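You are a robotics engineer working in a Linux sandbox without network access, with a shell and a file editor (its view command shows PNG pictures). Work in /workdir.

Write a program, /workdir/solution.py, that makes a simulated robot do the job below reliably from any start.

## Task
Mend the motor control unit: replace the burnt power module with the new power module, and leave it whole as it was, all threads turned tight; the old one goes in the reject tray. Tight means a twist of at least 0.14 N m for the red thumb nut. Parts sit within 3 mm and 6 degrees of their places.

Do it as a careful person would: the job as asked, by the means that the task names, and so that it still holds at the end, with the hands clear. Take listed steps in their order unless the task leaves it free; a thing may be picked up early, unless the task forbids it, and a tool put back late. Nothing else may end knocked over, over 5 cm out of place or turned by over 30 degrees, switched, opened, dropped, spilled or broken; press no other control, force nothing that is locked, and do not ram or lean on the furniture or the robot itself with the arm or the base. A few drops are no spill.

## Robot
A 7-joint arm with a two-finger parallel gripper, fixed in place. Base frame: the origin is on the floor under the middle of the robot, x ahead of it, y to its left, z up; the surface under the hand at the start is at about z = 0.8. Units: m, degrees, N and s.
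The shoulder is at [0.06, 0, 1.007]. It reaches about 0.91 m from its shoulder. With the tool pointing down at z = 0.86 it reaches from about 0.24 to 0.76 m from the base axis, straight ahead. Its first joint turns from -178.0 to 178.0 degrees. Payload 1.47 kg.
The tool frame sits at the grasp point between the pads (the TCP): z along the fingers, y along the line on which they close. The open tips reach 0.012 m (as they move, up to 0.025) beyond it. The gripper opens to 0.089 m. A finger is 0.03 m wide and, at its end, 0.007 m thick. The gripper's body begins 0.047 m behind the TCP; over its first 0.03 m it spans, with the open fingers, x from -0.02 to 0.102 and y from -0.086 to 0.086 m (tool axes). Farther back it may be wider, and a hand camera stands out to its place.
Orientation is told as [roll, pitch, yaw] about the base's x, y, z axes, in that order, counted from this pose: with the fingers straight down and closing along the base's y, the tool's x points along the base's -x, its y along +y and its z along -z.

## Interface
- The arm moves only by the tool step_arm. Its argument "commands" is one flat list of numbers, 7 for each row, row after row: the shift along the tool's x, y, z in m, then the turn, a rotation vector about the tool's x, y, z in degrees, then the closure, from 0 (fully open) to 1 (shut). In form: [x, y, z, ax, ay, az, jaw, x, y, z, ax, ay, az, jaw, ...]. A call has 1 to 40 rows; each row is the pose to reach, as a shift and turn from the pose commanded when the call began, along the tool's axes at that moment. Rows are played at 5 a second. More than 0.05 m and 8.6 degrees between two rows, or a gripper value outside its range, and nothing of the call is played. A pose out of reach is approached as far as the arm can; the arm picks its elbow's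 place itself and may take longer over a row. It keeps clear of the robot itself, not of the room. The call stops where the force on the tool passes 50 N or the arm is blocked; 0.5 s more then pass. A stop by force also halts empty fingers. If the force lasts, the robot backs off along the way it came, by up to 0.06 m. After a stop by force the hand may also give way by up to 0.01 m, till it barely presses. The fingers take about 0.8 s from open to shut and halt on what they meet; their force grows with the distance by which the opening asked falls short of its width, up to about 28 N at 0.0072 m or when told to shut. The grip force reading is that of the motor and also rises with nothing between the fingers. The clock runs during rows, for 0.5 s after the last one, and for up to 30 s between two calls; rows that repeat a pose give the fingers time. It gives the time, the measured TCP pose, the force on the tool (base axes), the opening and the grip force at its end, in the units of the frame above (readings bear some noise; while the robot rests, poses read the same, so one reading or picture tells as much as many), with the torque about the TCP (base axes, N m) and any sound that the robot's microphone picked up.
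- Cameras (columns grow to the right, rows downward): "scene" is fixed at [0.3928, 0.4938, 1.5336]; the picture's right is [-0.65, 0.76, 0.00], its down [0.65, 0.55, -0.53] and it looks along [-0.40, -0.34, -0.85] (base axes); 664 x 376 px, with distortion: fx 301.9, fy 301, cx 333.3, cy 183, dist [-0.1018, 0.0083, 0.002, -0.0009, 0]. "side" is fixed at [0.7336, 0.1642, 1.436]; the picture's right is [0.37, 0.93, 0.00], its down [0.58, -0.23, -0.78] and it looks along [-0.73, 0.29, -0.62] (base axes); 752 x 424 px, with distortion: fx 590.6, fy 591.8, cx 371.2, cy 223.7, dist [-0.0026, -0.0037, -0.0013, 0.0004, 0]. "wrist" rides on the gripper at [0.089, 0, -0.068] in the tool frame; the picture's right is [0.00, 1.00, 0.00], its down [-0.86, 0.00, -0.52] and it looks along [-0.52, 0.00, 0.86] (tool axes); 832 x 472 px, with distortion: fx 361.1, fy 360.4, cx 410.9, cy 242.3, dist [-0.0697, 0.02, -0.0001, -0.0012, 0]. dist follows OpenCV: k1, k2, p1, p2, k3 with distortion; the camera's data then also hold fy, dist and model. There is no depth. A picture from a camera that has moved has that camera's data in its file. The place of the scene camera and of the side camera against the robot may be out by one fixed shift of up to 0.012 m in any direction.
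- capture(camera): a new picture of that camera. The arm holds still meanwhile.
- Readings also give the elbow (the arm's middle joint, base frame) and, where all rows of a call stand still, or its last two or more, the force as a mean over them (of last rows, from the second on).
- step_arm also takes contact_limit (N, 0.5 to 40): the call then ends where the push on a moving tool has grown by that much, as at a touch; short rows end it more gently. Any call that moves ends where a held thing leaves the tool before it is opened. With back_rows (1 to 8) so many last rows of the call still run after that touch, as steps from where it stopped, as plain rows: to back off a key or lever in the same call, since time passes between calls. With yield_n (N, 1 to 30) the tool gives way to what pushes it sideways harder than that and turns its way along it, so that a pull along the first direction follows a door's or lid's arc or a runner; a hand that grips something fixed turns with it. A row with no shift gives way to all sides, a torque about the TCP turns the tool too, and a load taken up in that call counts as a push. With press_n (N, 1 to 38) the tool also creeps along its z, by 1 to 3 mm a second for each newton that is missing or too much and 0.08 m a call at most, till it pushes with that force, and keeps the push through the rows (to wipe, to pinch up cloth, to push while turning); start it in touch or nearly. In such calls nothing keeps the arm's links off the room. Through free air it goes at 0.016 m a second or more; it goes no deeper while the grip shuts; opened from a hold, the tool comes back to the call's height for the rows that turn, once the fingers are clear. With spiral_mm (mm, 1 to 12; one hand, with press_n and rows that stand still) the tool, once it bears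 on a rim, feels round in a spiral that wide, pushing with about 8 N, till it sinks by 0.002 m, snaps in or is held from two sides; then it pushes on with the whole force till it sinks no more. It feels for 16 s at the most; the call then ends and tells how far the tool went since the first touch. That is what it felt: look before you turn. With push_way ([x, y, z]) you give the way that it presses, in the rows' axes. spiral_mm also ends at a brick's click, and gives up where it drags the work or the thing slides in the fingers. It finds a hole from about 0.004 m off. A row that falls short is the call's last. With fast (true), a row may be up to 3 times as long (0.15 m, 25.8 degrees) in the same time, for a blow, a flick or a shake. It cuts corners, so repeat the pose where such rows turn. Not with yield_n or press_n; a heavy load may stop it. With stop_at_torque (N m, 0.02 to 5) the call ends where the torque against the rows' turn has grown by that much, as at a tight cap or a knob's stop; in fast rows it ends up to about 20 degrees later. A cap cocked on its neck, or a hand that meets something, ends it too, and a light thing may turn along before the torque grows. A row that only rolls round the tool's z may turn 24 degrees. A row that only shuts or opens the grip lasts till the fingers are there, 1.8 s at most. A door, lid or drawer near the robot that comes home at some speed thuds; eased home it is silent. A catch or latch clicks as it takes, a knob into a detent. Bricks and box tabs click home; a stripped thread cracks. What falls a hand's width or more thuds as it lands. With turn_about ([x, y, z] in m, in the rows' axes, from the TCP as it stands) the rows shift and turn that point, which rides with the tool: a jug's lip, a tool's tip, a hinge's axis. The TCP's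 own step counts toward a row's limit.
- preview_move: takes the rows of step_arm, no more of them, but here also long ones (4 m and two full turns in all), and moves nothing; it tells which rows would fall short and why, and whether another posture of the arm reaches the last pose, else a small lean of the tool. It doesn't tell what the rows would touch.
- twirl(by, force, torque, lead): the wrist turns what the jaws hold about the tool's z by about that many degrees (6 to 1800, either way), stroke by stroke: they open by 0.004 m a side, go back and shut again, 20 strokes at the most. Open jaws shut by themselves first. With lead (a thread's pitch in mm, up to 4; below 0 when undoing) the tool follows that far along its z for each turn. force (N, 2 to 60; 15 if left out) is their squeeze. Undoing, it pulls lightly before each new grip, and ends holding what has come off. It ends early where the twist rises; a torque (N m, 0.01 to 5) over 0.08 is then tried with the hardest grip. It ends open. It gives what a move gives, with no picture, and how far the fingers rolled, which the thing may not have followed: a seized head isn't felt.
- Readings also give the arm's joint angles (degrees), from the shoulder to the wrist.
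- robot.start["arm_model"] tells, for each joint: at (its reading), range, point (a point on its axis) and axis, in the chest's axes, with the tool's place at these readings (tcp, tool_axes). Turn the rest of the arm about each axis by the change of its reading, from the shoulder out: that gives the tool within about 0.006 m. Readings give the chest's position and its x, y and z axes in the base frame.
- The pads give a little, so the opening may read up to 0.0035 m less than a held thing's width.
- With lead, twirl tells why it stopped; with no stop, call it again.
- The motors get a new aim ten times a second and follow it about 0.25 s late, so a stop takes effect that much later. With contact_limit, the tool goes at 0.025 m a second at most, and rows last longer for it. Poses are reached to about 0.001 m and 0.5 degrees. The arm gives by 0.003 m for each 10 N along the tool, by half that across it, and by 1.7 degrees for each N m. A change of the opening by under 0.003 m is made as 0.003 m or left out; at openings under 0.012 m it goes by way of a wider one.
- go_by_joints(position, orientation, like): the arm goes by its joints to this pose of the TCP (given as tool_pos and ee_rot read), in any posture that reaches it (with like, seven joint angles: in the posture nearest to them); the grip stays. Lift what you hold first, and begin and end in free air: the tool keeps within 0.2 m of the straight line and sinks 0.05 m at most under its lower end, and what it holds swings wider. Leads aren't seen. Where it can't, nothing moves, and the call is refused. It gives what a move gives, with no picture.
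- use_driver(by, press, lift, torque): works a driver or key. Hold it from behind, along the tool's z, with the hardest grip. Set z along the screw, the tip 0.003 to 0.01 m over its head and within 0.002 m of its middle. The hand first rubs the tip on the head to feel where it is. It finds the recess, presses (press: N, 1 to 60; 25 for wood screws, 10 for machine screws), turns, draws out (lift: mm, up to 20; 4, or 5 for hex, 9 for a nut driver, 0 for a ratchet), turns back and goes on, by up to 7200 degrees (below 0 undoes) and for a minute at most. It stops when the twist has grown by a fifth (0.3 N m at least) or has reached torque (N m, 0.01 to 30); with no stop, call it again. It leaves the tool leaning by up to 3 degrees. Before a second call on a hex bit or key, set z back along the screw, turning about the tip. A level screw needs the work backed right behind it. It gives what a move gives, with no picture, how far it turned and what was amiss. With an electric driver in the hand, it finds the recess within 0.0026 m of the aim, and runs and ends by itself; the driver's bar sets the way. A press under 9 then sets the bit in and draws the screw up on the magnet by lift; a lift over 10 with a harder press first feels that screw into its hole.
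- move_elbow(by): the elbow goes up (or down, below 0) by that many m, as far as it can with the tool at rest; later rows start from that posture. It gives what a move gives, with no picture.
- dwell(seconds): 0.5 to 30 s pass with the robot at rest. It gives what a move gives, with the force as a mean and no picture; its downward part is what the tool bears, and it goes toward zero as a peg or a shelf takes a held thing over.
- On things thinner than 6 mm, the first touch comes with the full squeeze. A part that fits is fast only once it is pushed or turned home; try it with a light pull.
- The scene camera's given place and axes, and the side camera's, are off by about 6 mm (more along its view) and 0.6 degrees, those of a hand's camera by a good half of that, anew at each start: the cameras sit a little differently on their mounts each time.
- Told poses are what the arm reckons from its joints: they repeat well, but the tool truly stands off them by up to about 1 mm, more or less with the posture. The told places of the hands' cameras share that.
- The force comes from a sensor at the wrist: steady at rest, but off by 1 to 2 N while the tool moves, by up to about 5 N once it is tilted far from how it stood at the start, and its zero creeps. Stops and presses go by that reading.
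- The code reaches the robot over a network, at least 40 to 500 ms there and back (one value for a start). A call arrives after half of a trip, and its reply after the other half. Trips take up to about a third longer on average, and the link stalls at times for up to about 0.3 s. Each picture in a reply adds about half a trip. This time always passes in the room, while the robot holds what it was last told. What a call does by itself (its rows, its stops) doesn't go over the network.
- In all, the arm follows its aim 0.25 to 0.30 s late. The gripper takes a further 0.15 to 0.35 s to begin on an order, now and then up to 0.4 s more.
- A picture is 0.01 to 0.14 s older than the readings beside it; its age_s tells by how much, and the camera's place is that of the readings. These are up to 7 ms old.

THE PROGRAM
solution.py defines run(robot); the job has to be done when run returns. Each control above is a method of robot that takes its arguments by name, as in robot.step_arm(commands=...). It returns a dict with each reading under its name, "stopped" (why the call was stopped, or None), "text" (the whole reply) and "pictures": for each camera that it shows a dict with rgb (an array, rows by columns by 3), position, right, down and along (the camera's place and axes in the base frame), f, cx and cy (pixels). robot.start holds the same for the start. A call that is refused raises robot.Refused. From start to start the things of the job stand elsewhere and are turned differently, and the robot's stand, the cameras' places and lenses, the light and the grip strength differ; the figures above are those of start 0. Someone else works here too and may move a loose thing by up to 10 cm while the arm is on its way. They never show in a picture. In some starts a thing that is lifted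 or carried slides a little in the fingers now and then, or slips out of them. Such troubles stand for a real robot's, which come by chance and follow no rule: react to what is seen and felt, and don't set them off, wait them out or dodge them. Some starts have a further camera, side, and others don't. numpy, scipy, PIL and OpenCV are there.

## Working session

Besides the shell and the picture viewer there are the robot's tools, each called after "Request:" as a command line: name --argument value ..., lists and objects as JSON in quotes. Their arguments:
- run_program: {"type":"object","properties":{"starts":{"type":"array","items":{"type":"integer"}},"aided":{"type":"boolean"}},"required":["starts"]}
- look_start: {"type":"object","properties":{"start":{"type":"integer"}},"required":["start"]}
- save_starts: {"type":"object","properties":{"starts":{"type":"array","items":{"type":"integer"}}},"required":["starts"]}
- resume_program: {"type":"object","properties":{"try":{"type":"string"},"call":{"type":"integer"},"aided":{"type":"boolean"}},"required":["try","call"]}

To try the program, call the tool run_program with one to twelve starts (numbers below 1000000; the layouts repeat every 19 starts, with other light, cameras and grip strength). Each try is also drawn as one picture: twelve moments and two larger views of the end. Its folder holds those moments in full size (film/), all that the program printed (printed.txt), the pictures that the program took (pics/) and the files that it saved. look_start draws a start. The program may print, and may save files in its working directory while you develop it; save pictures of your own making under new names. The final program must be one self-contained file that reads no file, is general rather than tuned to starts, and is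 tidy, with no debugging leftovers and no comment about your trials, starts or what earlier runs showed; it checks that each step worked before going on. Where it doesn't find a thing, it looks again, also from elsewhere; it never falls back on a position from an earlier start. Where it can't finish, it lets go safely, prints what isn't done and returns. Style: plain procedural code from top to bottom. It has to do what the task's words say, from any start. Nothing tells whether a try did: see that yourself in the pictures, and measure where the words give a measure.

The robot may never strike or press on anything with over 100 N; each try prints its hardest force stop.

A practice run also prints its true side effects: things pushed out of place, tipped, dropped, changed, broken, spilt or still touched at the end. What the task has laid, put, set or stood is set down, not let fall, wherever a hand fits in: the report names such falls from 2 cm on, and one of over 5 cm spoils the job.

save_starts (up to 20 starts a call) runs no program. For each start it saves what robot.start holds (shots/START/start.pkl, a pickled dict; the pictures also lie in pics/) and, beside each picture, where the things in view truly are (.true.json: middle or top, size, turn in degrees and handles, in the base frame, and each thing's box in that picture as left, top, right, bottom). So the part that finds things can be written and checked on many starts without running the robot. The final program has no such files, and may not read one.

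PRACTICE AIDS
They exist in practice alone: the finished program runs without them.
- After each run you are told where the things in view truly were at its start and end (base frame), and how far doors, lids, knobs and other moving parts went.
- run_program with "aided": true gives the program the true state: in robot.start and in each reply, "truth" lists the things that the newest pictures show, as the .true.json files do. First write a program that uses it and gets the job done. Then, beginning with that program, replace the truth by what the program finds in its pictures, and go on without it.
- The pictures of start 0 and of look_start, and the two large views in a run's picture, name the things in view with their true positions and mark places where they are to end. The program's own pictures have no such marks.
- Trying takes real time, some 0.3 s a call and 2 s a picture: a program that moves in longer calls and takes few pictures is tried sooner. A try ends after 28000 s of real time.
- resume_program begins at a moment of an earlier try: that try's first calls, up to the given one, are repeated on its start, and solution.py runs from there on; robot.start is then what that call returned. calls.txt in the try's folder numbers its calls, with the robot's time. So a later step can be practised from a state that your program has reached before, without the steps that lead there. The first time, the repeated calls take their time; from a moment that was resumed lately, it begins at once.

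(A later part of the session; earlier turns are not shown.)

View /workdir/v/b.jpg

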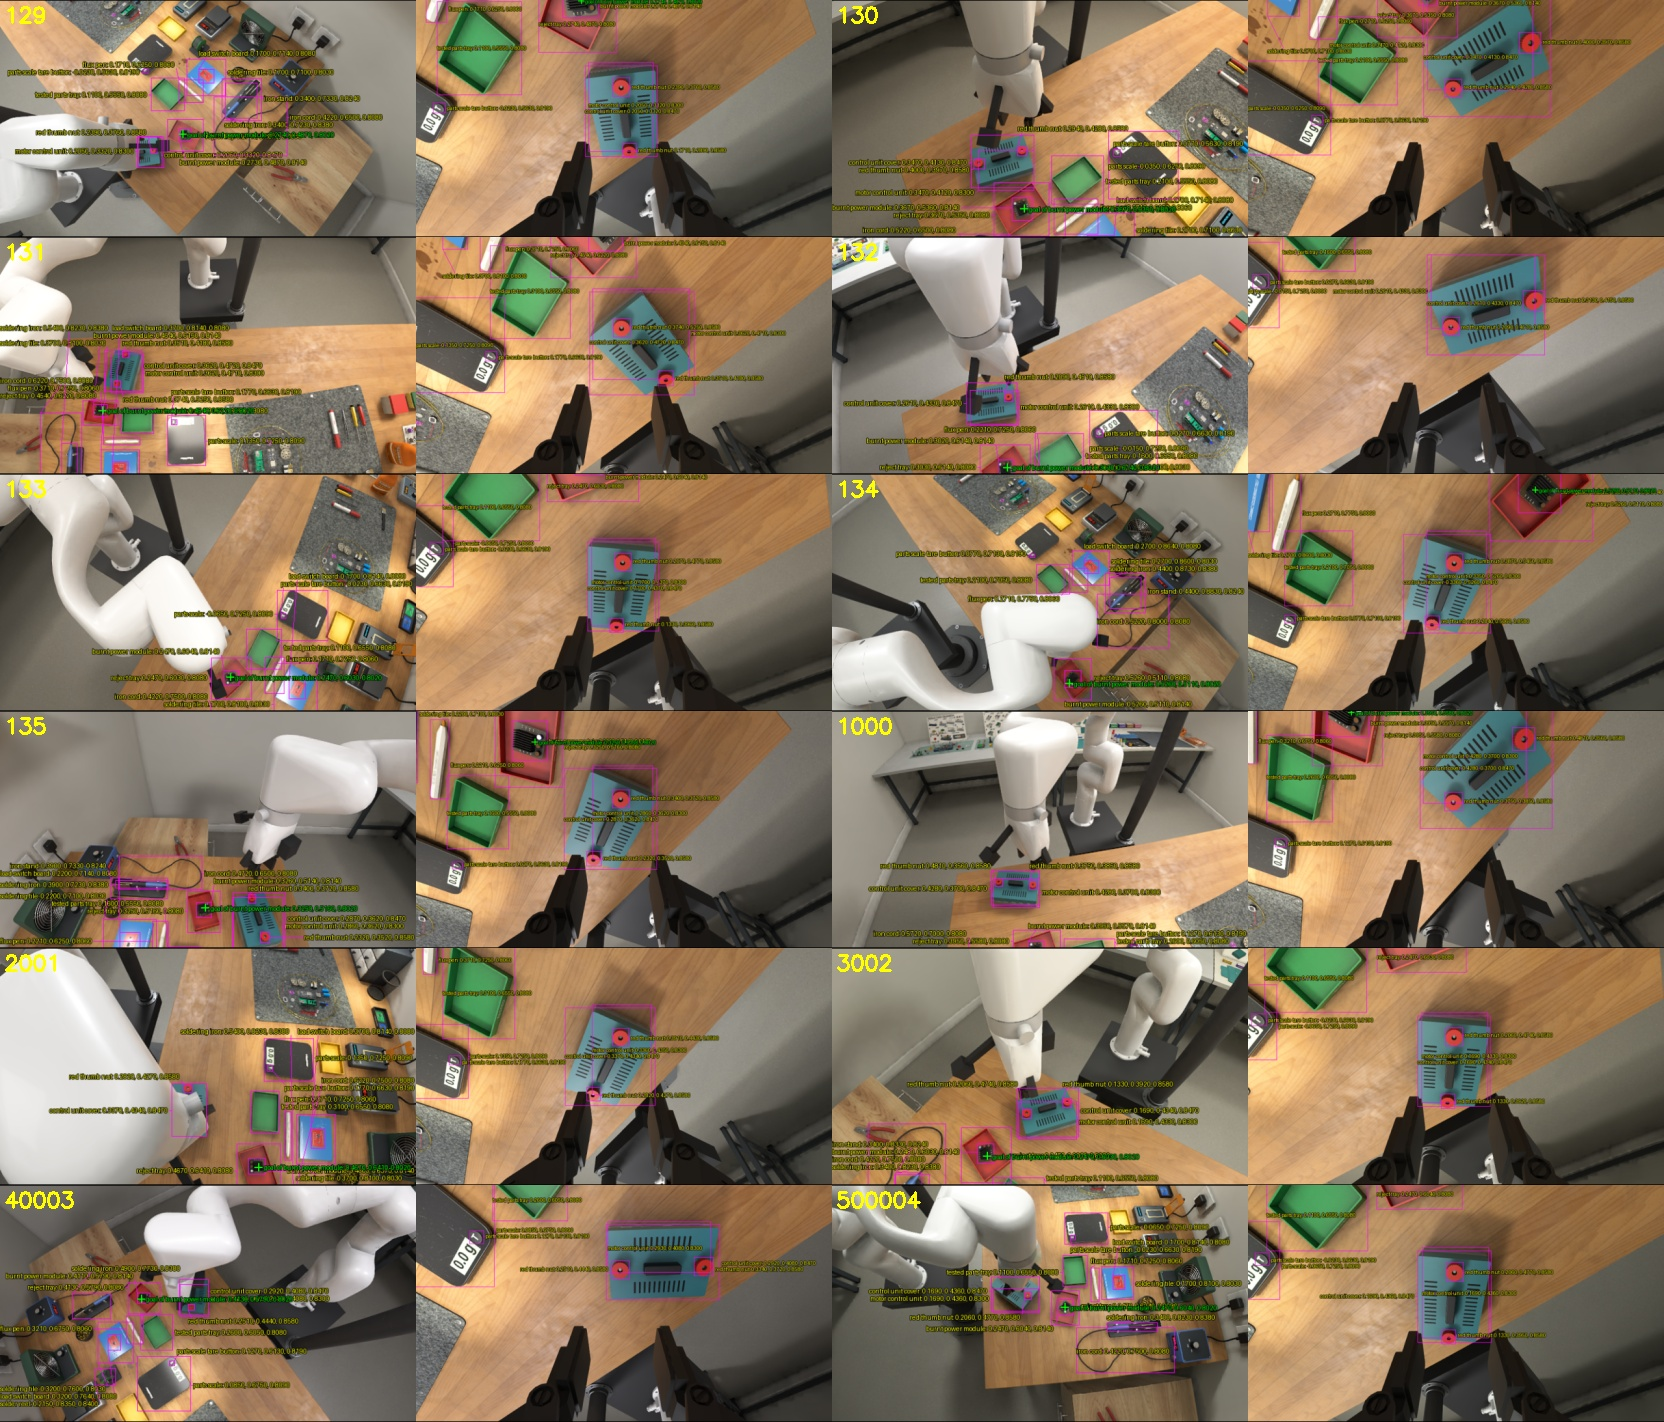

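View /workdir/v/a.jpg

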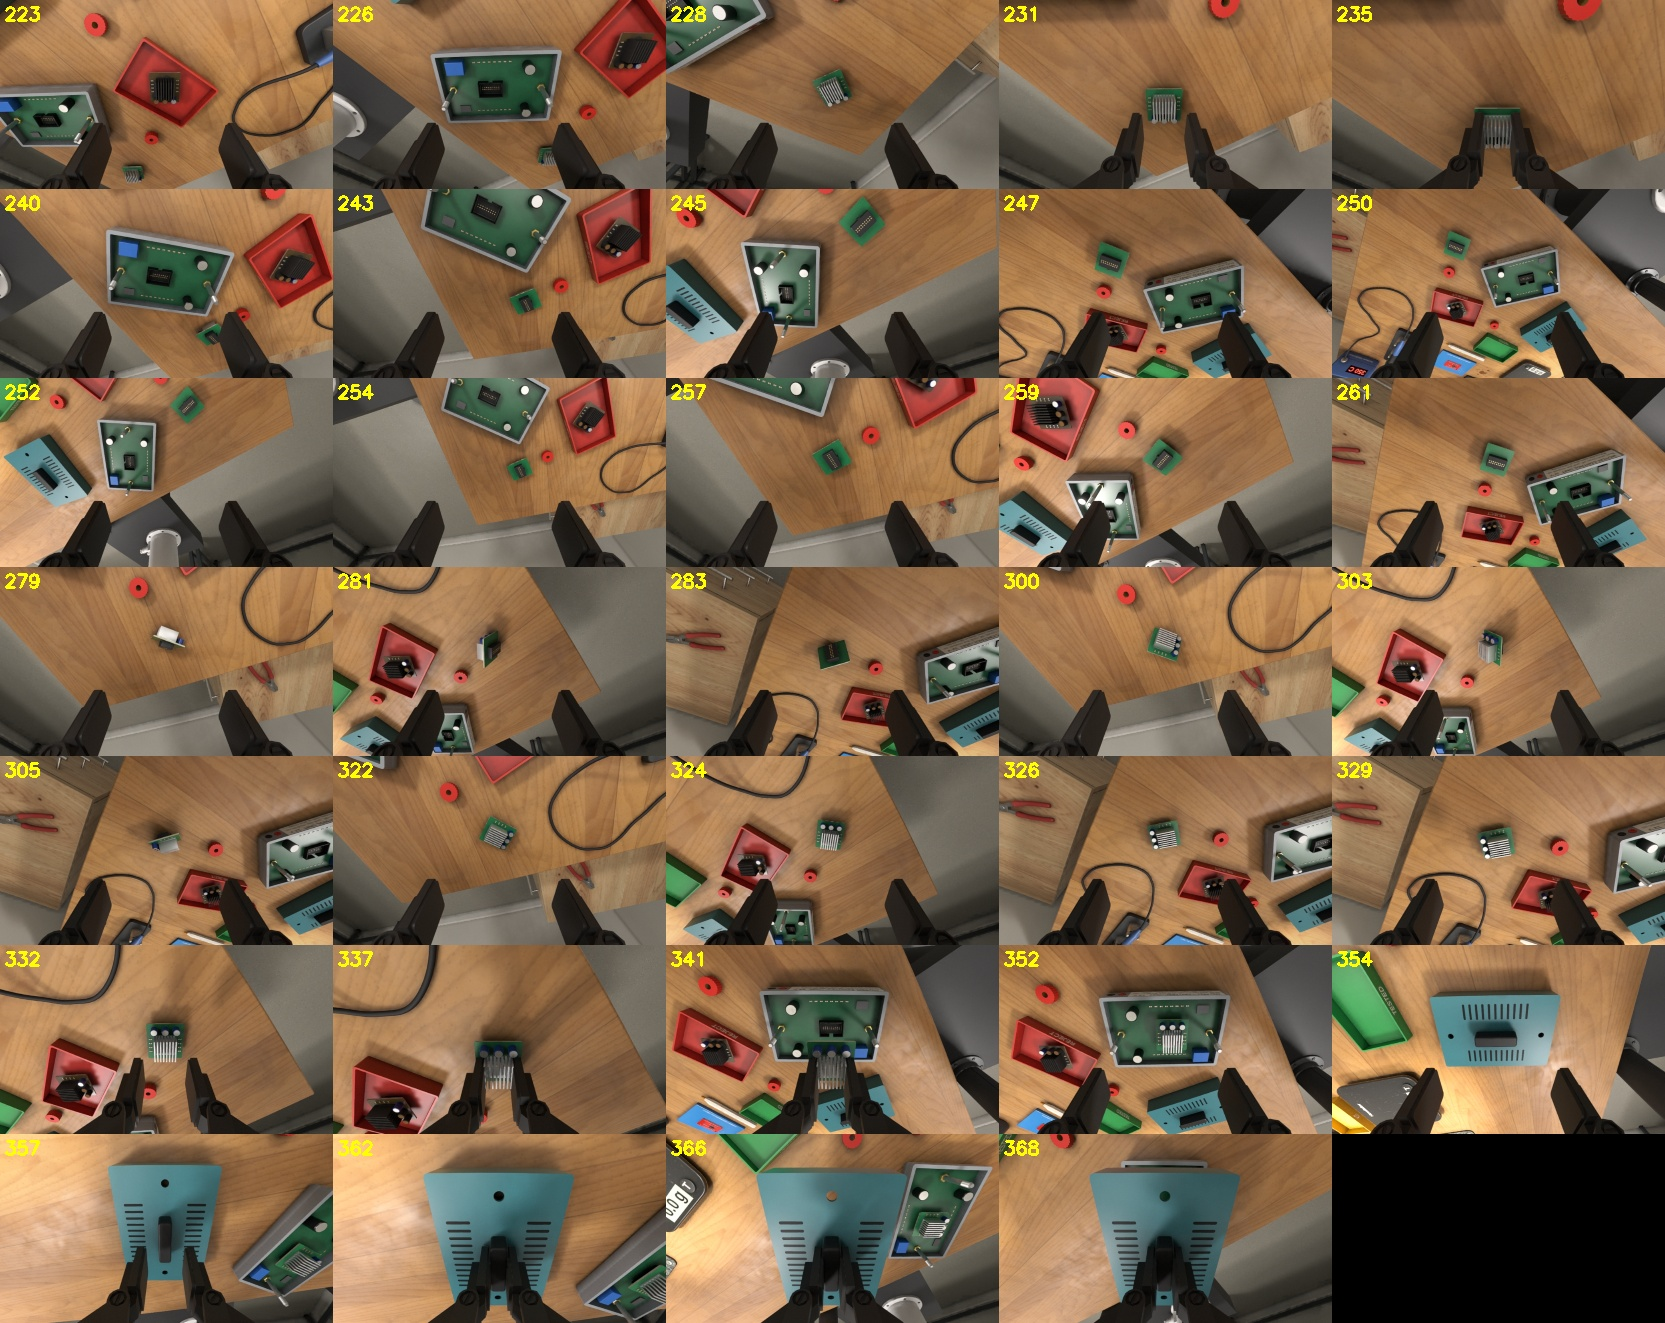

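Request:
run_program --starts '[136,137,138,139,140,141,142,143,144,146,147,149]'

```text
start 136: the program ran to its end; ended at 667 s after 348 calls; force stops 0; side effects: none; picture: runs/049_start136/film.png
truly, at the start (base frame, m): motor control unit middle [0.392, 0.344, 0.83], turned 38.0 degrees; control unit cover middle [0.392, 0.344, 0.847], turned 38.0 degrees; power module middle [0.557, 0.358, 0.812], turned -74.0 degrees; red thumb nut middle [0.349, 0.311, 0.858], turned 38.0 degrees; red thumb nut middle [0.436, 0.378, 0.858], turned 38.0 degrees; reject tray top [0.452, 0.508, 0.802], turned -15.0 degrees
truly, at the end (base frame, m): motor control unit middle [0.393, 0.346, 0.83], turned 38.0 degrees; control unit cover middle [0.393, 0.347, 0.847], turned 37.0 degrees; power module middle [0.386, 0.341, 0.828], turned 38.0 degrees; red thumb nut middle [0.349, 0.312, 0.858], turned 120.0 degrees; red thumb nut middle [0.436, 0.38, 0.858], turned 28.0 degrees; burnt power module middle [0.453, 0.509, 0.814], turned 43.0 degrees; reject tray top [0.452, 0.508, 0.802], turned -15.0 degrees; reject tray middle [0.452, 0.508, 0.808], turned -15.0 degrees; tested parts tray middle [0.31, 0.555, 0.808], turned 0.0 degrees; flux pen middle [0.371, 0.625, 0.806], turned -90.0 degrees; parts scale tare button middle [0.177, 0.563, 0.819], slid to -0.0 (shut 0.0, open 0.002); soldering iron middle [0.54, 0.723, 0.838], turned 0.0 degrees; iron cord middle [0.622, 0.65, 0.808]; soldering tile middle [0.37, 0.71, 0.803], turned 0.0 degrees; load switch board middle [0.37, 0.714, 0.808], turned 0.0 degrees; iron stand middle [0.54, 0.733, 0.824], turned 0.0 degrees
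truly, parts that move: parts scale tare button slides from 0 (shut) to 2 (open) mm: -0 at the start, -0 to -0 on the way, -0 at the end; solder reel turns from 0 (shut) to 360 (open) degrees: -0 at the start, -0 to -0 on the way, -0 at the end
A thumb nut is turned tight, to 0.23 N m.
A thumb nut is turned tight, to 0.23 N m.
The unit is mended and closed.

start 137: the program ran to its end; ended at 685 s after 375 calls; force stops 0; side effects: none; picture: runs/049_start137/film.png
truly, at the start (base frame, m): motor control unit middle [0.237, 0.472, 0.83], turned 7.0 degrees; control unit cover middle [0.237, 0.472, 0.847], turned 7.0 degrees; power module middle [0.52, 0.432, 0.812], turned 106.0 degrees; red thumb nut middle [0.182, 0.466, 0.858], turned 7.0 degrees; red thumb nut middle [0.291, 0.479, 0.858], turned 7.0 degrees; reject tray top [0.41, 0.646, 0.802], turned -16.0 degrees; parts scale tare button middle [0.127, 0.713, 0.819], slid to -0.0 (shut 0.0, open 0.002); parts scale middle [0.085, 0.775, 0.809], turned 0.0 degrees; tested parts tray middle [0.26, 0.705, 0.808], turned 0.0 degrees
truly, at the end (base frame, m): motor control unit middle [0.236, 0.471, 0.83], turned 7.0 degrees; control unit cover middle [0.236, 0.472, 0.847], turned 7.0 degrees; power module middle [0.228, 0.47, 0.828], turned 7.0 degrees; red thumb nut middle [0.182, 0.464, 0.858], turned 123.0 degrees; red thumb nut middle [0.291, 0.478, 0.858], turned 131.0 degrees; burnt power module middle [0.409, 0.643, 0.814], turned -3.0 degrees; reject tray top [0.41, 0.646, 0.802], turned -16.0 degrees; reject tray middle [0.41, 0.646, 0.808], turned -16.0 degrees; tested parts tray middle [0.26, 0.705, 0.808], turned 0.0 degrees; parts scale tare button middle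 [0.127, 0.713, 0.819], slid to -0.0 (shut 0.0, open 0.002); flux pen middle [0.321, 0.775, 0.806], turned -90.0 degrees; parts scale middle [0.085, 0.775, 0.809], turned 0.0 degrees; soldering tile middle [0.32, 0.86, 0.803], turned 0.0 degrees; load switch board middle [0.32, 0.864, 0.808], turned 0.0 degrees
truly, parts that move: parts scale tare button slides from 0 (shut) to 2 (open) mm: -0 at the start, -0 to -0 on the way, -0 at the end; solder reel turns from 0 (shut) to 360 (open) degrees: -0 at the start, -0 to -0 on the way, -0 at the end
A thumb nut is turned tight, to 0.23 N m.
A thumb nut is turned tight, to 0.27 N m.
The unit is mended and closed.

start 138: the program ran to its end; ended at 682 s after 359 calls; force stops 0; side effects: none; picture: runs/049_start138/film.png
truly, at the start (base frame, m): motor control unit middle [0.371, 0.38, 0.83], turned 8.0 degrees; control unit cover middle [0.371, 0.38, 0.847], turned 8.0 degrees; power module middle [0.509, 0.322, 0.812], turned -124.0 degrees; red thumb nut middle [0.317, 0.372, 0.858], turned 8.0 degrees; red thumb nut middle [0.426, 0.388, 0.858], turned 8.0 degrees; reject tray top [0.567, 0.431, 0.802], turned 108.0 degrees; tested parts tray middle [0.26, 0.605, 0.808], turned 0.0 degrees; parts scale tare button middle [0.127, 0.613, 0.819], slid to -0.0 (shut 0.0, open 0.002); flux pen middle [0.321, 0.675, 0.806], turned -90.0 degrees; parts scale middle [0.085, 0.675, 0.809], turned 0.0 degrees; reject tray middle [0.567, 0.431, 0.808], turned 108.0 degrees
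truly, at the end (base frame, m): motor control unit middle [0.37, 0.378, 0.83], turned 9.0 degrees; control unit cover middle [0.37, 0.378, 0.847], turned 9.0 degrees; power module middle [0.362, 0.377, 0.828], turned 8.0 degrees; red thumb nut middle [0.315, 0.37, 0.858], turned -4.0 degrees; red thumb nut middle [0.424, 0.386, 0.858], turned 121.0 degrees; burnt power module middle [0.566, 0.433, 0.814], turned -3.0 degrees; reject tray top [0.567, 0.431, 0.802], turned 108.0 degrees; reject tray middle [0.567, 0.431, 0.808], turned 108.0 degrees; tested parts tray middle [0.26, 0.605, 0.808], turned 0.0 degrees; flux pen middle [0.321, 0.675, 0.806], turned -90.0 degrees; iron cord middle [0.572, 0.7, 0.808]; soldering iron middle [0.49, 0.773, 0.838], turned 0.0 degrees; parts scale tare button middle [0.127, 0.613, 0.819], slid to -0.0 (shut 0.0, open 0.002); soldering tile middle [0.32, 0.76, 0.803], turned 0.0 degrees; load switch board middle [0.32, 0.764, 0.808], turned 0.0 degrees
truly, parts that move: parts scale tare button slides from 0 (shut) to 2 (open) mm: -0 at the start, -0 to -0 on the way, -0 at the end; solder reel turns from 0 (shut) to 360 (open) degrees: -0 at the start, -0 to -0 on the way, -0 at the end
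A thumb nut is turned tight, to 0.20 N m.
A thumb nut is turned tight, to 0.22 N m.
The unit is mended and closed.

start 139: the program ran to its end; ended at 634 s after 362 calls; force stops 0; side effects: none; picture: runs/049_start139/film.png
truly, at the start (base frame, m): motor control unit middle [0.337, 0.436, 0.83], turned 8.0 degrees; control unit cover middle [0.337, 0.436, 0.847], turned 8.0 degrees; power module middle [0.488, 0.38, 0.812], turned 37.0 degrees; red thumb nut middle [0.283, 0.428, 0.858], turned 8.0 degrees; red thumb nut middle [0.391, 0.444, 0.858], turned 8.0 degrees; reject tray top [0.467, 0.641, 0.802], turned 24.0 degrees
truly, at the end (base frame, m): motor control unit middle [0.337, 0.436, 0.83], turned 8.0 degrees; control unit cover middle [0.337, 0.437, 0.847], turned 8.0 degrees; power module middle [0.329, 0.435, 0.828], turned 8.0 degrees; red thumb nut middle [0.282, 0.428, 0.858], turned 114.0 degrees; red thumb nut middle [0.391, 0.444, 0.858], turned -6.0 degrees; burnt power module middle [0.462, 0.64, 0.814], turned 6.0 degrees; reject tray top [0.467, 0.641, 0.802], turned 24.0 degrees; reject tray middle [0.467, 0.641, 0.808], turned 24.0 degrees; tested parts tray middle [0.31, 0.655, 0.808], turned 0.0 degrees; flux pen middle [0.371, 0.725, 0.806], turned -90.0 degrees; parts scale tare button middle [0.177, 0.663, 0.819], slid to -0.0 (shut 0.0, open 0.002); soldering tile middle [0.37, 0.81, 0.803], turned 0.0 degrees; load switch board middle [0.37, 0.814, 0.808], turned 0.0 degrees; soldering iron middle [0.54, 0.823, 0.838], turned 0.0 degrees; parts scale middle [0.135, 0.725, 0.809], turned 0.0 degrees; iron cord middle [0.622, 0.75, 0.808]
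truly, parts that move: parts scale tare button slides from 0 (shut) to 2 (open) mm: -0 at the start, -0 to -0 on the way, -0 at the end; solder reel turns from 0 (shut) to 360 (open) degrees: -0 at the start, -0 to -0 on the way, -0 at the end
A thumb nut is turned tight, to 0.23 N m.
A thumb nut is turned tight, to 0.19 N m.
The unit is mended and closed.

start 140: the program ran to its end; ended at 657 s after 352 calls; force stops 0; side effects: none; picture: runs/049_start140/film.png
truly, at the start (base frame, m): motor control unit middle [0.311, 0.333, 0.83], turned 40.0 degrees; control unit cover middle [0.311, 0.333, 0.847], turned 40.0 degrees; power module middle [0.565, 0.25, 0.812], turned -85.0 degrees; red thumb nut middle [0.269, 0.298, 0.858], turned 40.0 degrees; red thumb nut middle [0.354, 0.368, 0.858], turned 40.0 degrees; reject tray top [0.409, 0.525, 0.802], turned 3.0 degrees; reject tray middle [0.409, 0.525, 0.808], turned 3.0 degrees; tested parts tray middle [0.26, 0.555, 0.808], turned 0.0 degrees
truly, at the end (base frame, m): motor control unit middle [0.309, 0.332, 0.83], turned 40.0 degrees; control unit cover middle [0.308, 0.331, 0.847], turned 40.0 degrees; power module middle [0.303, 0.327, 0.828], turned 40.0 degrees; red thumb nut middle [0.267, 0.296, 0.858], turned 3.0 degrees; red thumb nut middle [0.351, 0.367, 0.858], turned 160.0 degrees; burnt power module middle [0.408, 0.524, 0.814], turned 42.0 degrees; reject tray top [0.409, 0.525, 0.802], turned 3.0 degrees; reject tray middle [0.409, 0.525, 0.808], turned 3.0 degrees; tested parts tray middle [0.26, 0.555, 0.808], turned 0.0 degrees; flux pen middle [0.321, 0.625, 0.806], turned -90.0 degrees; parts scale tare button middle [0.127, 0.563, 0.819],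 slid to -0.0 (shut 0.0, open 0.002); soldering tile middle [0.32, 0.71, 0.803], turned 0.0 degrees; soldering iron middle [0.49, 0.723, 0.838], turned 0.0 degrees; load switch board middle [0.32, 0.714, 0.808], turned 0.0 degrees; iron cord middle [0.572, 0.65, 0.808]; parts scale middle [0.085, 0.625, 0.809], turned 0.0 degrees
truly, parts that move: parts scale tare button slides from 0 (shut) to 2 (open) mm: -0 at the start, -0 to -0 on the way, -0 at the end; solder reel turns from 0 (shut) to 360 (open) degrees: -0 at the start, -0 to -0 on the way, -0 at the end
A thumb nut is turned tight, to 0.20 N m.
A thumb nut is turned tight, to 0.28 N m.
The unit is mended and closed.

start 141: the program ran to its end; ended at 759 s after 386 calls; force stops 0; side effects: none; picture: runs/049_start141/film.png
truly, at the start (base frame, m): motor control unit middle [0.295, 0.411, 0.83], turned -42.0 degrees; control unit cover middle [0.295, 0.411, 0.847], turned -42.0 degrees; power module middle [0.473, 0.331, 0.812], turned 154.0 degrees; red thumb nut middle [0.254, 0.448, 0.858], turned -42.0 degrees; red thumb nut middle [0.336, 0.374, 0.858], turned -42.0 degrees; reject tray top [0.413, 0.579, 0.802], turned 15.0 degrees; tested parts tray middle [0.26, 0.605, 0.808], turned 0.0 degrees; parts scale tare button middle [0.127, 0.613, 0.819], slid to -0.0 (shut 0.0, open 0.002); reject tray middle [0.413, 0.579, 0.808], turned 15.0 degrees
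truly, at the end (base frame, m): motor control unit middle [0.295, 0.412, 0.83], turned -42.0 degrees; control unit cover middle [0.295, 0.412, 0.847], turned -42.0 degrees; power module middle [0.289, 0.417, 0.828], turned -41.0 degrees; red thumb nut middle [0.253, 0.448, 0.858], turned 59.0 degrees; red thumb nut middle [0.336, 0.375, 0.858], turned -86.0 degrees; burnt power module middle [0.413, 0.579, 0.814], turned -45.0 degrees; reject tray top [0.413, 0.579, 0.802], turned 15.0 degrees; tested parts tray middle [0.26, 0.605, 0.808], turned 0.0 degrees; parts scale tare button middle [0.127, 0.613, 0.819], slid to -0.0 (shut 0.0, open 0.002); reject tray middle [0.413, 0.579, 0.808], turned 15.0 degrees; flux pen middle [0.321, 0.675, 0.806], turned -90.0 degrees; parts scale middle [0.085, 0.675, 0.809], turned 0.0 degrees; soldering tile middle [0.32, 0.76, 0.803], turned 0.0 degrees; load switch board middle [0.32, 0.764, 0.808], turned 0.0 degrees; soldering iron middle [0.49, 0.773, 0.838], turned 0.0 degrees; solder reel middle [0.215, 0.835, 0.84], turned to -0.0 degrees (shut 0.0, open 360.0)
truly, parts that move: parts scale tare button slides from 0 (shut) to 2 (open) mm: -0 at the start, -0 to -0 on the way, -0 at the end; solder reel turns from 0 (shut) to 360 (open) degrees: -0 at the start, -0 to -0 on the way, -0 at the end
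A thumb nut is turned tight, to 0.21 N m.
A thumb nut is turned tight, to 0.19 N m.
The unit is mended and closed.

start 142: the program ran to its end; ended at 675 s after 361 calls; force stops 0; side effects: none; picture: runs/049_start142/film.png
truly, at the start (base frame, m): motor control unit middle [0.212, 0.422, 0.83], turned -62.0 degrees; control unit cover middle [0.212, 0.422, 0.847], turned -62.0 degrees; power module middle [0.475, 0.387, 0.812], turned -5.0 degrees; red thumb nut middle [0.186, 0.471, 0.858], turned -62.0 degrees; red thumb nut middle [0.238, 0.374, 0.858], turned -62.0 degrees; reject tray top [0.313, 0.584, 0.802], turned -16.0 degrees; tested parts tray middle [0.16, 0.605, 0.808], turned 0.0 degrees; reject tray middle [0.313, 0.584, 0.808], turned -16.0 degrees; parts scale tare button middle [0.027, 0.613, 0.819], slid to -0.0 (shut 0.0, open 0.002); flux pen middle [0.221, 0.675, 0.806], turned -90.0 degrees; parts scale middle [-0.015, 0.675, 0.809], turned 0.0 degrees; soldering tile middle [0.22, 0.76, 0.803], turned 0.0 degrees; load switch board middle [0.22, 0.764, 0.808], turned 0.0 degrees; soldering iron middle [0.39, 0.773, 0.838], turned 0.0 degrees
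truly, at the end (base frame, m): motor control unit middle [0.21, 0.42, 0.83], turned -61.0 degrees; control unit cover middle [0.21, 0.42, 0.847], turned -61.0 degrees; power module middle [0.206, 0.427, 0.828], turned -61.0 degrees; red thumb nut middle [0.184, 0.468, 0.858], turned 44.0 degrees; red thumb nut middle [0.237, 0.372, 0.858], turned 53.0 degrees; burnt power module middle [0.313, 0.584, 0.814], turned -66.0 degrees; reject tray top [0.313, 0.584, 0.802], turned -16.0 degrees; tested parts tray middle [0.16, 0.605, 0.808], turned 0.0 degrees; reject tray middle [0.313, 0.584, 0.808], turned -16.0 degrees; parts scale tare button middle [0.027, 0.613, 0.819], slid to -0.0 (shut 0.0, open 0.002); flux pen middle [0.221, 0.675, 0.806], turned -90.0 degrees; parts scale middle [-0.015, 0.675, 0.809], turned 0.0 degrees; soldering tile middle [0.22, 0.76, 0.803], turned 0.0 degrees; load switch board middle [0.22, 0.764, 0.808], turned 0.0 degrees; soldering iron middle [0.39, 0.773, 0.838], turned 0.0 degrees; solder reel middle [0.115, 0.835, 0.84], turned to -0.0 degrees (shut 0.0, open 360.0)
truly, parts that move: parts scale tare button slides from 0 (shut) to 2 (open) mm: -0 at the start, -0 to -0 on the way, -0 at the end; solder reel turns from 0 (shut) to 360 (open) degrees: -0 at the start, -0 to -0 on the way, -0 at the end
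A thumb nut is turned tight, to 0.21 N m.
A thumb nut is turned tight, to 0.18 N m.
The unit is mended and closed.

start 143: the program ran to its end; ended at 724 s after 366 calls; force stops 0; side effects: none; picture: runs/049_start143/film.png
truly, at the start (base frame, m): motor control unit middle [0.248, 0.33, 0.83], turned -11.0 degrees; control unit cover middle [0.248, 0.33, 0.847], turned -11.0 degrees; power module middle [0.383, 0.28, 0.812], turned 172.0 degrees; red thumb nut middle [0.194, 0.34, 0.858], turned -11.0 degrees; red thumb nut middle [0.302, 0.319, 0.858], turned -11.0 degrees; reject tray top [0.491, 0.368, 0.802], turned 21.0 degrees; parts scale tare button middle [0.077, 0.563, 0.819], slid to -0.0 (shut 0.0, open 0.002); parts scale middle [0.035, 0.625, 0.809], turned 0.0 degrees; tested parts tray middle [0.21, 0.555, 0.808], turned 0.0 degrees; flux pen middle [0.271, 0.625, 0.806], turned -90.0 degrees; solder reel middle [0.165, 0.785, 0.84], turned to -0.0 degrees (shut 0.0, open 360.0); kit tray middle [0.01, 0.775, 0.808], turned 0.0 degrees; load switch board middle [0.27, 0.714, 0.808], turned 0.0 degrees; soldering tile middle [0.27, 0.71, 0.803], turned 0.0 degrees; solder reel stand middle [0.165, 0.785, 0.824], turned 0.0 degrees; mini speaker middle [-0.213, 0.625, 0.805], turned 5.0 degrees
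truly, at the end (base frame, m): motor control unit middle [0.247, 0.326, 0.83], turned -11.0 degrees; control unit cover middle [0.247, 0.327, 0.847], turned -10.0 degrees; power module middle [0.239, 0.328, 0.828], turned -11.0 degrees; red thumb nut middle [0.193, 0.337, 0.858], turned -30.0 degrees; red thumb nut middle [0.301, 0.316, 0.858], turned -27.0 degrees; burnt power module middle [0.49, 0.368, 0.814], turned -32.0 degrees; reject tray top [0.491, 0.368, 0.802], turned 21.0 degrees; tested parts tray middle [0.21, 0.555, 0.808], turned 0.0 degrees; parts scale tare button middle [0.077, 0.563, 0.819], slid to -0.0 (shut 0.0, open 0.002); flux pen middle [0.271, 0.625, 0.806], turned -90.0 degrees; reject tray middle [0.491, 0.368, 0.808], turned 21.0 degrees; parts scale middle [0.035, 0.625, 0.809], turned 0.0 degrees; soldering tile middle [0.27, 0.71, 0.803], turned 0.0 degrees; load switch board middle [0.27, 0.714, 0.808], turned 0.0 degrees
truly, parts that move: parts scale tare button slides from 0 (shut) to 2 (open) mm: -0 at the start, -0 to -0 on the way, -0 at the end; solder reel turns from 0 (shut) to 360 (open) degrees: -0 at the start, -0 to -0 on the way, -0 at the end
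A thumb nut is turned tight, to 0.24 N m.
A thumb nut is turned tight, to 0.18 N m.
The unit is mended and closed.

start 144: the program ran to its end; ended at 644 s after 359 calls; force stops 0; side effects: none; picture: runs/049_start144/film.png
truly, at the start (base frame, m): motor control unit middle [0.25, 0.547, 0.83], turned 17.0 degrees; control unit cover middle [0.25, 0.547, 0.847], turned 17.0 degrees; power module middle [0.298, 0.411, 0.812], turned 174.0 degrees; red thumb nut middle [0.198, 0.531, 0.858], turned 17.0 degrees; red thumb nut middle [0.303, 0.563, 0.858], turned 17.0 degrees; reject tray top [0.368, 0.705, 0.802], turned -6.0 degrees; parts scale tare button middle [0.077, 0.713, 0.819], slid to -0.0 (shut 0.0, open 0.002)
truly, at the end (base frame, m): motor control unit middle [0.251, 0.547, 0.83], turned 17.0 degrees; control unit cover middle [0.251, 0.547, 0.847], turned 16.0 degrees; power module middle [0.243, 0.545, 0.828], turned 17.0 degrees; red thumb nut middle [0.198, 0.531, 0.858], turned -13.0 degrees; red thumb nut middle [0.304, 0.563, 0.858], turned 124.0 degrees; burnt power module middle [0.363, 0.7, 0.814], turned 10.0 degrees; reject tray top [0.368, 0.705, 0.802], turned -6.0 degrees; reject tray middle [0.368, 0.705, 0.808], turned -6.0 degrees; tested parts tray middle [0.21, 0.705, 0.808], turned 0.0 degrees; flux pen middle [0.271, 0.775, 0.806], turned -90.0 degrees; parts scale tare button middle [0.077, 0.713, 0.819], slid to -0.0 (shut 0.0, open 0.002); soldering tile middle [0.27, 0.86, 0.803], turned 0.0 degrees; soldering iron middle [0.44, 0.873, 0.838], turned 0.0 degrees; load switch board middle [0.27, 0.864, 0.808], turned 0.0 degrees; iron cord middle [0.522, 0.8, 0.808]; parts scale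 middle [0.035, 0.775, 0.809], turned 0.0 degrees
truly, parts that move: parts scale tare button slides from 0 (shut) to 2 (open) mm: -0 at the start, -0 to -0 on the way, -0 at the end; solder reel turns from 0 (shut) to 360 (open) degrees: -0 at the start, -0 to -0 on the way, -0 at the end
A thumb nut is turned tight, to 0.20 N m.
A thumb nut is turned tight, to 0.18 N m.
The unit is mended and closed.

start 146: the program ran to its end; ended at 737 s after 369 calls; force stops 0; side effects: none; picture: runs/049_start146/film.png
truly, at the start (base frame, m): motor control unit middle [0.323, 0.47, 0.83], turned -26.0 degrees; control unit cover middle [0.323, 0.47, 0.847], turned -26.0 degrees; power module middle [0.173, 0.482, 0.812], turned 7.0 degrees; red thumb nut middle [0.273, 0.495, 0.858], turned -26.0 degrees; red thumb nut middle [0.372, 0.446, 0.858], turned -26.0 degrees; reject tray top [0.253, 0.632, 0.802], turned -32.0 degrees
truly, at the end (base frame, m): motor control unit middle [0.323, 0.471, 0.83], turned -26.0 degrees; control unit cover middle [0.323, 0.471, 0.847], turned -26.0 degrees; power module middle [0.316, 0.474, 0.828], turned -26.0 degrees; red thumb nut middle [0.274, 0.495, 0.858], turned 56.0 degrees; red thumb nut middle [0.372, 0.446, 0.858], turned -23.0 degrees; burnt power module middle [0.255, 0.632, 0.814], turned -15.0 degrees; reject tray top [0.253, 0.633, 0.802], turned -32.0 degrees; reject tray middle [0.253, 0.633, 0.808], turned -32.0 degrees; tested parts tray middle [0.11, 0.705, 0.808], turned 0.0 degrees; flux pen middle [0.171, 0.775, 0.806], turned -90.0 degrees; iron cord middle [0.422, 0.8, 0.808]; soldering iron middle [0.34, 0.873, 0.838], turned 0.0 degrees; parts scale tare button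 middle [-0.023, 0.713, 0.819], slid to -0.0 (shut 0.0, open 0.002); soldering tile middle [0.17, 0.86, 0.803], turned 0.0 degrees; load switch board middle [0.17, 0.864, 0.808], turned 0.0 degrees; iron stand middle [0.34, 0.883, 0.824], turned 0.0 degrees
truly, parts that move: parts scale tare button slides from 0 (shut) to 2 (open) mm: -0 at the start, -0 to -0 on the way, -0 at the end
The cover has slipped out of the fingers.
A thumb nut is turned tight, to 0.18 N m.
A thumb nut is turned tight, to 0.23 N m.
The unit is mended and closed.

start 147: the program ran to its end; ended at 625 s after 362 calls; force stops 0; side effects: none; picture: runs/049_start147/film.png
truly, at the start (base frame, m): motor control unit middle [0.315, 0.318, 0.83], turned 11.0 degrees; control unit cover middle [0.315, 0.318, 0.847], turned 11.0 degrees; power module middle [0.456, 0.355, 0.812], turned 95.0 degrees; red thumb nut middle [0.261, 0.307, 0.858], turned 11.0 degrees; red thumb nut middle [0.369, 0.328, 0.858], turned 11.0 degrees; reject tray top [0.346, 0.531, 0.802], turned -21.0 degrees; reject tray middle [0.346, 0.531, 0.808], turned -21.0 degrees
truly, at the end (base frame, m): motor control unit middle [0.313, 0.316, 0.83], turned 12.0 degrees; control unit cover middle [0.313, 0.315, 0.847], turned 11.0 degrees; power module middle [0.305, 0.314, 0.828], turned 12.0 degrees; red thumb nut middle [0.259, 0.305, 0.858], turned 7.0 degrees; red thumb nut middle [0.367, 0.327, 0.858], turned 127.0 degrees; burnt power module middle [0.345, 0.53, 0.814], turned 21.0 degrees; reject tray top [0.346, 0.531, 0.802], turned -21.0 degrees; reject tray middle [0.346, 0.531, 0.808], turned -21.0 degrees; tested parts tray middle [0.21, 0.555, 0.808], turned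 0.0 degrees; flux pen middle [0.271, 0.625, 0.806], turned -90.0 degrees; iron cord middle [0.522, 0.65, 0.808]; parts scale tare button middle [0.077, 0.563, 0.819], slid to -0.0 (shut 0.0, open 0.002); soldering iron middle [0.44, 0.723, 0.838], turned 0.0 degrees
truly, parts that move: parts scale tare button slides from 0 (shut) to 2 (open) mm: -0 at the start, -0 to -0 on the way, -0 at the end; solder reel turns from 0 (shut) to 360 (open) degrees: -0 at the start, -0 to -0 on the way, -0 at the end
A thumb nut is turned tight, to 0.19 N m.
A thumb nut is turned tight, to 0.18 N m.
The unit is mended and closed.

start 149: the program ran to its end; ended at 741 s after 351 calls; force stops 0; side effects: none; picture: runs/049_start149/film.png
truly, at the start (base frame, m): motor control unit middle [0.348, 0.414, 0.83], turned -16.0 degrees; control unit cover middle [0.348, 0.414, 0.847], turned -16.0 degrees; power module middle [0.5, 0.31, 0.812], turned -157.0 degrees; red thumb nut middle [0.295, 0.43, 0.858], turned -16.0 degrees; red thumb nut middle [0.401, 0.398, 0.858], turned -16.0 degrees; reject tray top [0.367, 0.534, 0.802], turned -1.0 degrees
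truly, at the end (base frame, m): motor control unit middle [0.347, 0.415, 0.83], turned -17.0 degrees; control unit cover middle [0.348, 0.415, 0.847], turned -17.0 degrees; power module middle [0.34, 0.417, 0.828], turned -16.0 degrees; red thumb nut middle [0.295, 0.43, 0.858], turned 88.0 degrees; red thumb nut middle [0.4, 0.399, 0.858], turned 106.0 degrees; burnt power module middle [0.367, 0.536, 0.814], turned -13.0 degrees; reject tray top [0.367, 0.534, 0.802], turned -1.0 degrees; reject tray middle [0.367, 0.534, 0.808], turned -1.0 degrees; tested parts tray middle [0.21, 0.555, 0.808], turned 0.0 degrees; flux pen middle [0.271, 0.625, 0.806], turned -90.0 degrees; parts scale tare button middle [0.077, 0.563, 0.819], slid to -0.0 (shut 0.0, open 0.002); soldering tile middle [0.27, 0.71, 0.803], turned 0.0 degrees; load switch board middle [0.27, 0.714, 0.808], turned 0.0 degrees; soldering iron middle [0.44, 0.723, 0.838], turned 0.0 degrees; iron cord middle [0.522, 0.65, 0.808]; parts scale middle [0.035, 0.625, 0.809], turned 0.0 degrees
truly, parts that move: parts scale tare button slides from 0 (shut) to 2 (open) mm: -0 at the start, -0 to -0 on the way, -0 at the end; solder reel turns from 0 (shut) to 360 (open) degrees: -0 at the start, -0 to -0 on the way, -0 at the end
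A thumb nut is turned tight, to 0.19 N m.
A thumb nut is turned tight, to 0.24 N m.
The unit is mended and closed.
```

```bash
cd /workdir && for d in runs/044_start1*; do python3 - "$d" <<'E'
import sys,re,glob
f=glob.glob(sys.argv[1]+'/**/log.txt',recursive=True)[0]
step=None; out=[]; first=None; seen=set(); n=0
last=None
for l in open(f):
    if l.startswith('== STEP'): n+=1; step=(n,l.split()[2])
    m=re.search(r'recognise (cover|unit) .*?\(([-\d.]+) ([-\d.]+) ([-\d.]+)\) y',l)
    if m and step not in seen and (m[1]=='unit' or float(m[4])>820):
        seen.add(step); p=(float(m[2]),float(m[3])); first=first or p
        out.append('%s(%.1f %.1f)'%(step[1][:11],p[0]-first[0],p[1]-first[1]))
print(sys.argv[1][-3:],' '.join(out))
E
done; grep -n "" runs/044_start110/log.txt | sed -n '/STEP take_off_nut/,/STEP take_off_cover/p' | grep -E "screw|regrip|comes_free" | cut -c1-130 | sed -n '1,14p;60,66p'
```

```text
109 take_off_nu(0.0 0.0) take_off_nu(0.2 -0.2) take_off_co(0.1 0.0) reject_burn(0.1 0.2) plug_in_new(-0.5 -0.3) put_on_cove(-1.4 -1.2) put_on_nut(-1.9 -0.7) put_on_nut(-1.9 -0.5)
110 take_off_nu(0.0 0.0) take_off_nu(-0.2 -0.3) take_off_co(-0.5 -0.2) reject_burn(-0.8 0.3) plug_in_new(-1.1 -0.7) put_on_cove(-1.3 -0.8) put_on_nut(-2.4 0.1) put_on_nut(-1.5 -0.9)
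111 take_off_nu(0.0 0.0) take_off_nu(-0.2 -0.1) take_off_co(-0.5 -0.4) reject_burn(-0.4 -0.2) plug_in_new(-0.4 0.0) put_on_cove(-1.4 -2.5) put_on_nut(-1.0 -3.0) put_on_nut(-0.5 -3.8)
112 take_off_nu(0.0 0.0) take_off_nu(0.2 0.0) take_off_co(0.3 -0.1) reject_burn(-0.3 0.3) plug_in_new(0.3 0.4) put_on_cove(0.2 0.5) put_on_nut(0.1 1.4) put_on_nut(1.0 2.0)
113 take_off_nu(0.0 0.0) take_off_nu(-0.4 0.0) take_off_co(-0.5 -0.2) reject_burn(-0.4 -0.1) plug_in_new(-0.6 -0.4) put_on_cove(-1.3 -2.4) put_on_nut(-1.8 -2.0) put_on_nut(-1.8 -0.7)
114 take_off_nu(0.0 0.0) take_off_nu(0.1 0.3) take_off_co(-0.1 0.6) reject_burn(-0.1 0.5) plug_in_new(0.2 0.3) plug_in_new(0.3 0.3) put_on_cove(0.1 0.3) put_on_nut(0.2 1.2) put_on_nut(0.3 1.6)
115 take_off_nu(0.0 0.0) take_off_nu(-0.1 0.1) take_off_co(-0.1 -0.1) reject_burn(-0.2 -0.3) plug_in_new(0.1 0.1) put_on_cove(-0.2 0.0) put_on_nut(-0.2 0.3) put_on_nut(0.1 0.0)
116 take_off_nu(0.0 0.0) take_off_nu(-0.1 0.0) take_off_co(-0.6 0.1) reject_burn(-0.2 0.4) plug_in_new(-0.4 0.4) put_on_cove(-0.3 -0.3) put_on_nut(0.1 0.3) put_on_nut(-0.1 1.0)
40:[29] screw<unscrew 45.0 (172.5 290.2 880.8) r 0.3 -0.1 8.8 F 4.6 -1.0 0.3 Tz -0.02 w 0.0215 j7 -122.1
41:[30] comes_free<unscrew 46.1 (172.5 290.2 880.8) r 0.4 -0.1 8.9 F 2.9 1.8 0.1 Tz 0.0 w 0.0215 j7 -122.3 stopped in row 3: TOUCH
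42:[31] comes_free<unscrew 46.9 (172.5 290.2 880.7) r 0.4 -0.1 8.8 F 4.6 -0.9 0.1 Tz 0.0 w 0.0215 j7 -122.2
43:  * comes_free False
44:[32] regrip<unscrew 50.7 (171.4 290.6 880.7) r 0.1 0.2 128.7 F 0.8 0.4 -0.1 Tz 0.0 w 0.0288 j7 95.2
45:[33] set_jaws<regrip 52.1 (171.7 290.9 880.9) r 0.0 0.2 128.8 F 1.8 1.2 0.0 Tz -0.01 w 0.022 j7 95.1
46:[34] screw<unscrew 54.9 (172.6 290.7 881.7) r 0.0 0.1 9.3 F 3.7 -1.1 0.5 Tz -0.01 w 0.022 j7 -122.1
47:[35] comes_free<unscrew 56.0 (172.6 290.6 881.7) r 0.2 0.1 9.4 F 2.5 1.4 0.1 Tz -0.01 w 0.022 j7 -122.2 stopped in row 3: TOUCH
48:[36] comes_free<unscrew 56.8 (172.6 290.6 881.7) r 0.1 0.0 9.4 F 3.8 -1.0 0.3 Tz 0.01 w 0.022 j7 -122.2
49:  * comes_free False
50:[37] regrip<unscrew 60.6 (171.1 290.0 881.0) r -0.1 0.1 128.9 F 0.4 0.2 0.1 Tz 0.01 w 0.0288 j7 95.5
51:[38] set_jaws<regrip 61.8 (171.3 291.1 881.3) r -0.1 0.1 128.9 F 1.6 1.1 0.0 Tz -0.01 w 0.022 j7 95.6
52:[39] screw<unscrew 64.6 (172.8 290.5 882.1) r -0.1 -0.1 9.3 F 3.5 -1.9 0.9 Tz 0.0 w 0.022 j7 -121.5
53:[40] comes_free<unscrew 65.8 (172.7 290.5 882.1) r -0.2 -0.1 9.5 F 3.0 1.7 -0.1 Tz 0.01 w 0.022 j7 -121.7 stopped in row 3: TOU
122:[93] comes_free<unscrew 165.9 (240.5 377.3 881.1) r -0.1 -0.1 5.2 F 2.6 -1.2 0.2 Tz 0.02 w 0.022 j7 -122.0 stopped in row 3: T
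123:[94] comes_free<unscrew 166.7 (240.4 377.3 881.1) r -0.1 -0.3 4.8 F 4.7 1.1 0.1 Tz 0.01 w 0.022 j7 -121.4
124:  * comes_free False
125:[95] regrip<unscrew 170.5 (238.4 378.1 881.0) r 0.1 0.2 124.4 F 0.5 0.5 0.0 Tz 0.01 w 0.0288 j7 118.5
126:[96] set_jaws<regrip 171.7 (238.6 378.2 881.1) r 0.0 0.2 124.5 F 0.8 0.2 0.3 Tz 0.01 w 0.0215 j7 118.4
127:[97] screw<unscrew 174.6 (240.1 377.5 881.8) r -0.1 0.0 4.9 F 2.8 -0.8 -0.2 Tz -0.01 w 0.0215 j7 -121.9
128:[98] comes_free<unscrew 175.6 (240.0 377.6 881.8) r -0.3 -0.1 5.1 F 3.6 -0.8 -0.3 Tz 0.02 w 0.0215 j7 -121.7 stopped in row 2:
```

```bash
cd /workdir && python3 - <<'E'
import cv2, numpy as np, glob
ims=[]
for d in sorted(glob.glob('runs/049_start*')):
    im=cv2.imread(d+'/film.png')[618:982,640:]
    im=cv2.resize(im,(400,228),interpolation=cv2.INTER_AREA); cv2.putText(im,d[-3:],(4,22),0,0.7,(0,255,255),2); ims.append(im)
cv2.imwrite('v/b.jpg',np.vstack([np.hstack(ims[i:i+4]) for i in range(0,12,4)]))
E
for d in runs/048_start* runs/049_start*; do echo -n "${d##*start}:$(ls $d/pics/*wrist.png | wc -l) "; done; echo
cat runs/04[89]_start*/printed.txt | sort | uniq -c
md5sum solution.py runs/049_start149/solution.py runs/048_start129/solution.py
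grep -nE "open\(|pickle|truth|import |sleep|TODO|debug" solution.py; grep -n "print(" solution.py; grep -nE "^\s*#" solution.py | grep -v -- "-----"
```

```text
1000:46 129:68 130:46 131:52 132:46 133:50 134:46 135:56 2001:69 3002:46 40003:53 500004:48 136:46 137:53 138:46 139:46 140:46 141:53 142:50 143:46 144:46 146:52 147:50 149:46 
      8 A thumb nut is turned tight, to 0.18 N m.
      7 A thumb nut is turned tight, to 0.19 N m.
      6 A thumb nut is turned tight, to 0.20 N m.
      5 A thumb nut is turned tight, to 0.21 N m.
      7 A thumb nut is turned tight, to 0.22 N m.
      9 A thumb nut is turned tight, to 0.23 N m.
      3 A thumb nut is turned tight, to 0.24 N m.
      1 A thumb nut is turned tight, to 0.25 N m.
      1 A thumb nut is turned tight, to 0.27 N m.
      1 A thumb nut is turned tight, to 0.28 N m.
      3 The cover has slipped out of the fingers.
      2 The new module has slipped out of the fingers.
     24 The unit is mended and closed.
238c4ed654abd78d154382daa6b71d2a  solution.py
238c4ed654abd78d154382daa6b71d2a  runs/049_start149/solution.py
238c4ed654abd78d154382daa6b71d2a  runs/048_start129/solution.py
2:from contextlib import suppress
3:from functools import reduce
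5:import cv2
6:import numpy as np
7:from scipy.optimize import least_squares
8:from scipy.spatial.transform import Rotation
1573:        print('A thumb nut is turned tight, to %.2f N m.' % reached)
1594:    print('The %s has slipped out of the fingers.' % thing['part']['name'])
1639:            print('Stopped: %s. Not done: %s.' % (trouble, '; '.join(words for words, _, _ in STEPS[index:])))
1642:        print('The unit is mended and closed.')
39:# A pose is a 4 x 4 matrix. Angles are in degrees.
86:# Colours are (log red/green, log green/blue, log brightness), which hardly change with the light.
87:# A shape is a stack of coloured prisms, to find a part, and a set of edges, to measure it.
88:# Sizes are given in mm, from the middle of the part's underside.
440:    # Log colours pull an edge toward its darker side, so its exact place is taken from the plain ones.
505:# An aim is the tool's x, y, z and yaw, and its lean about the base's x and y.
1147:# The hand takes the thing from above, carries it to a bare place and leans back to set it down nearer to upright.
1253:# Each step tells whether it has worked. If not, it leaves the hand empty and is begun again.
```

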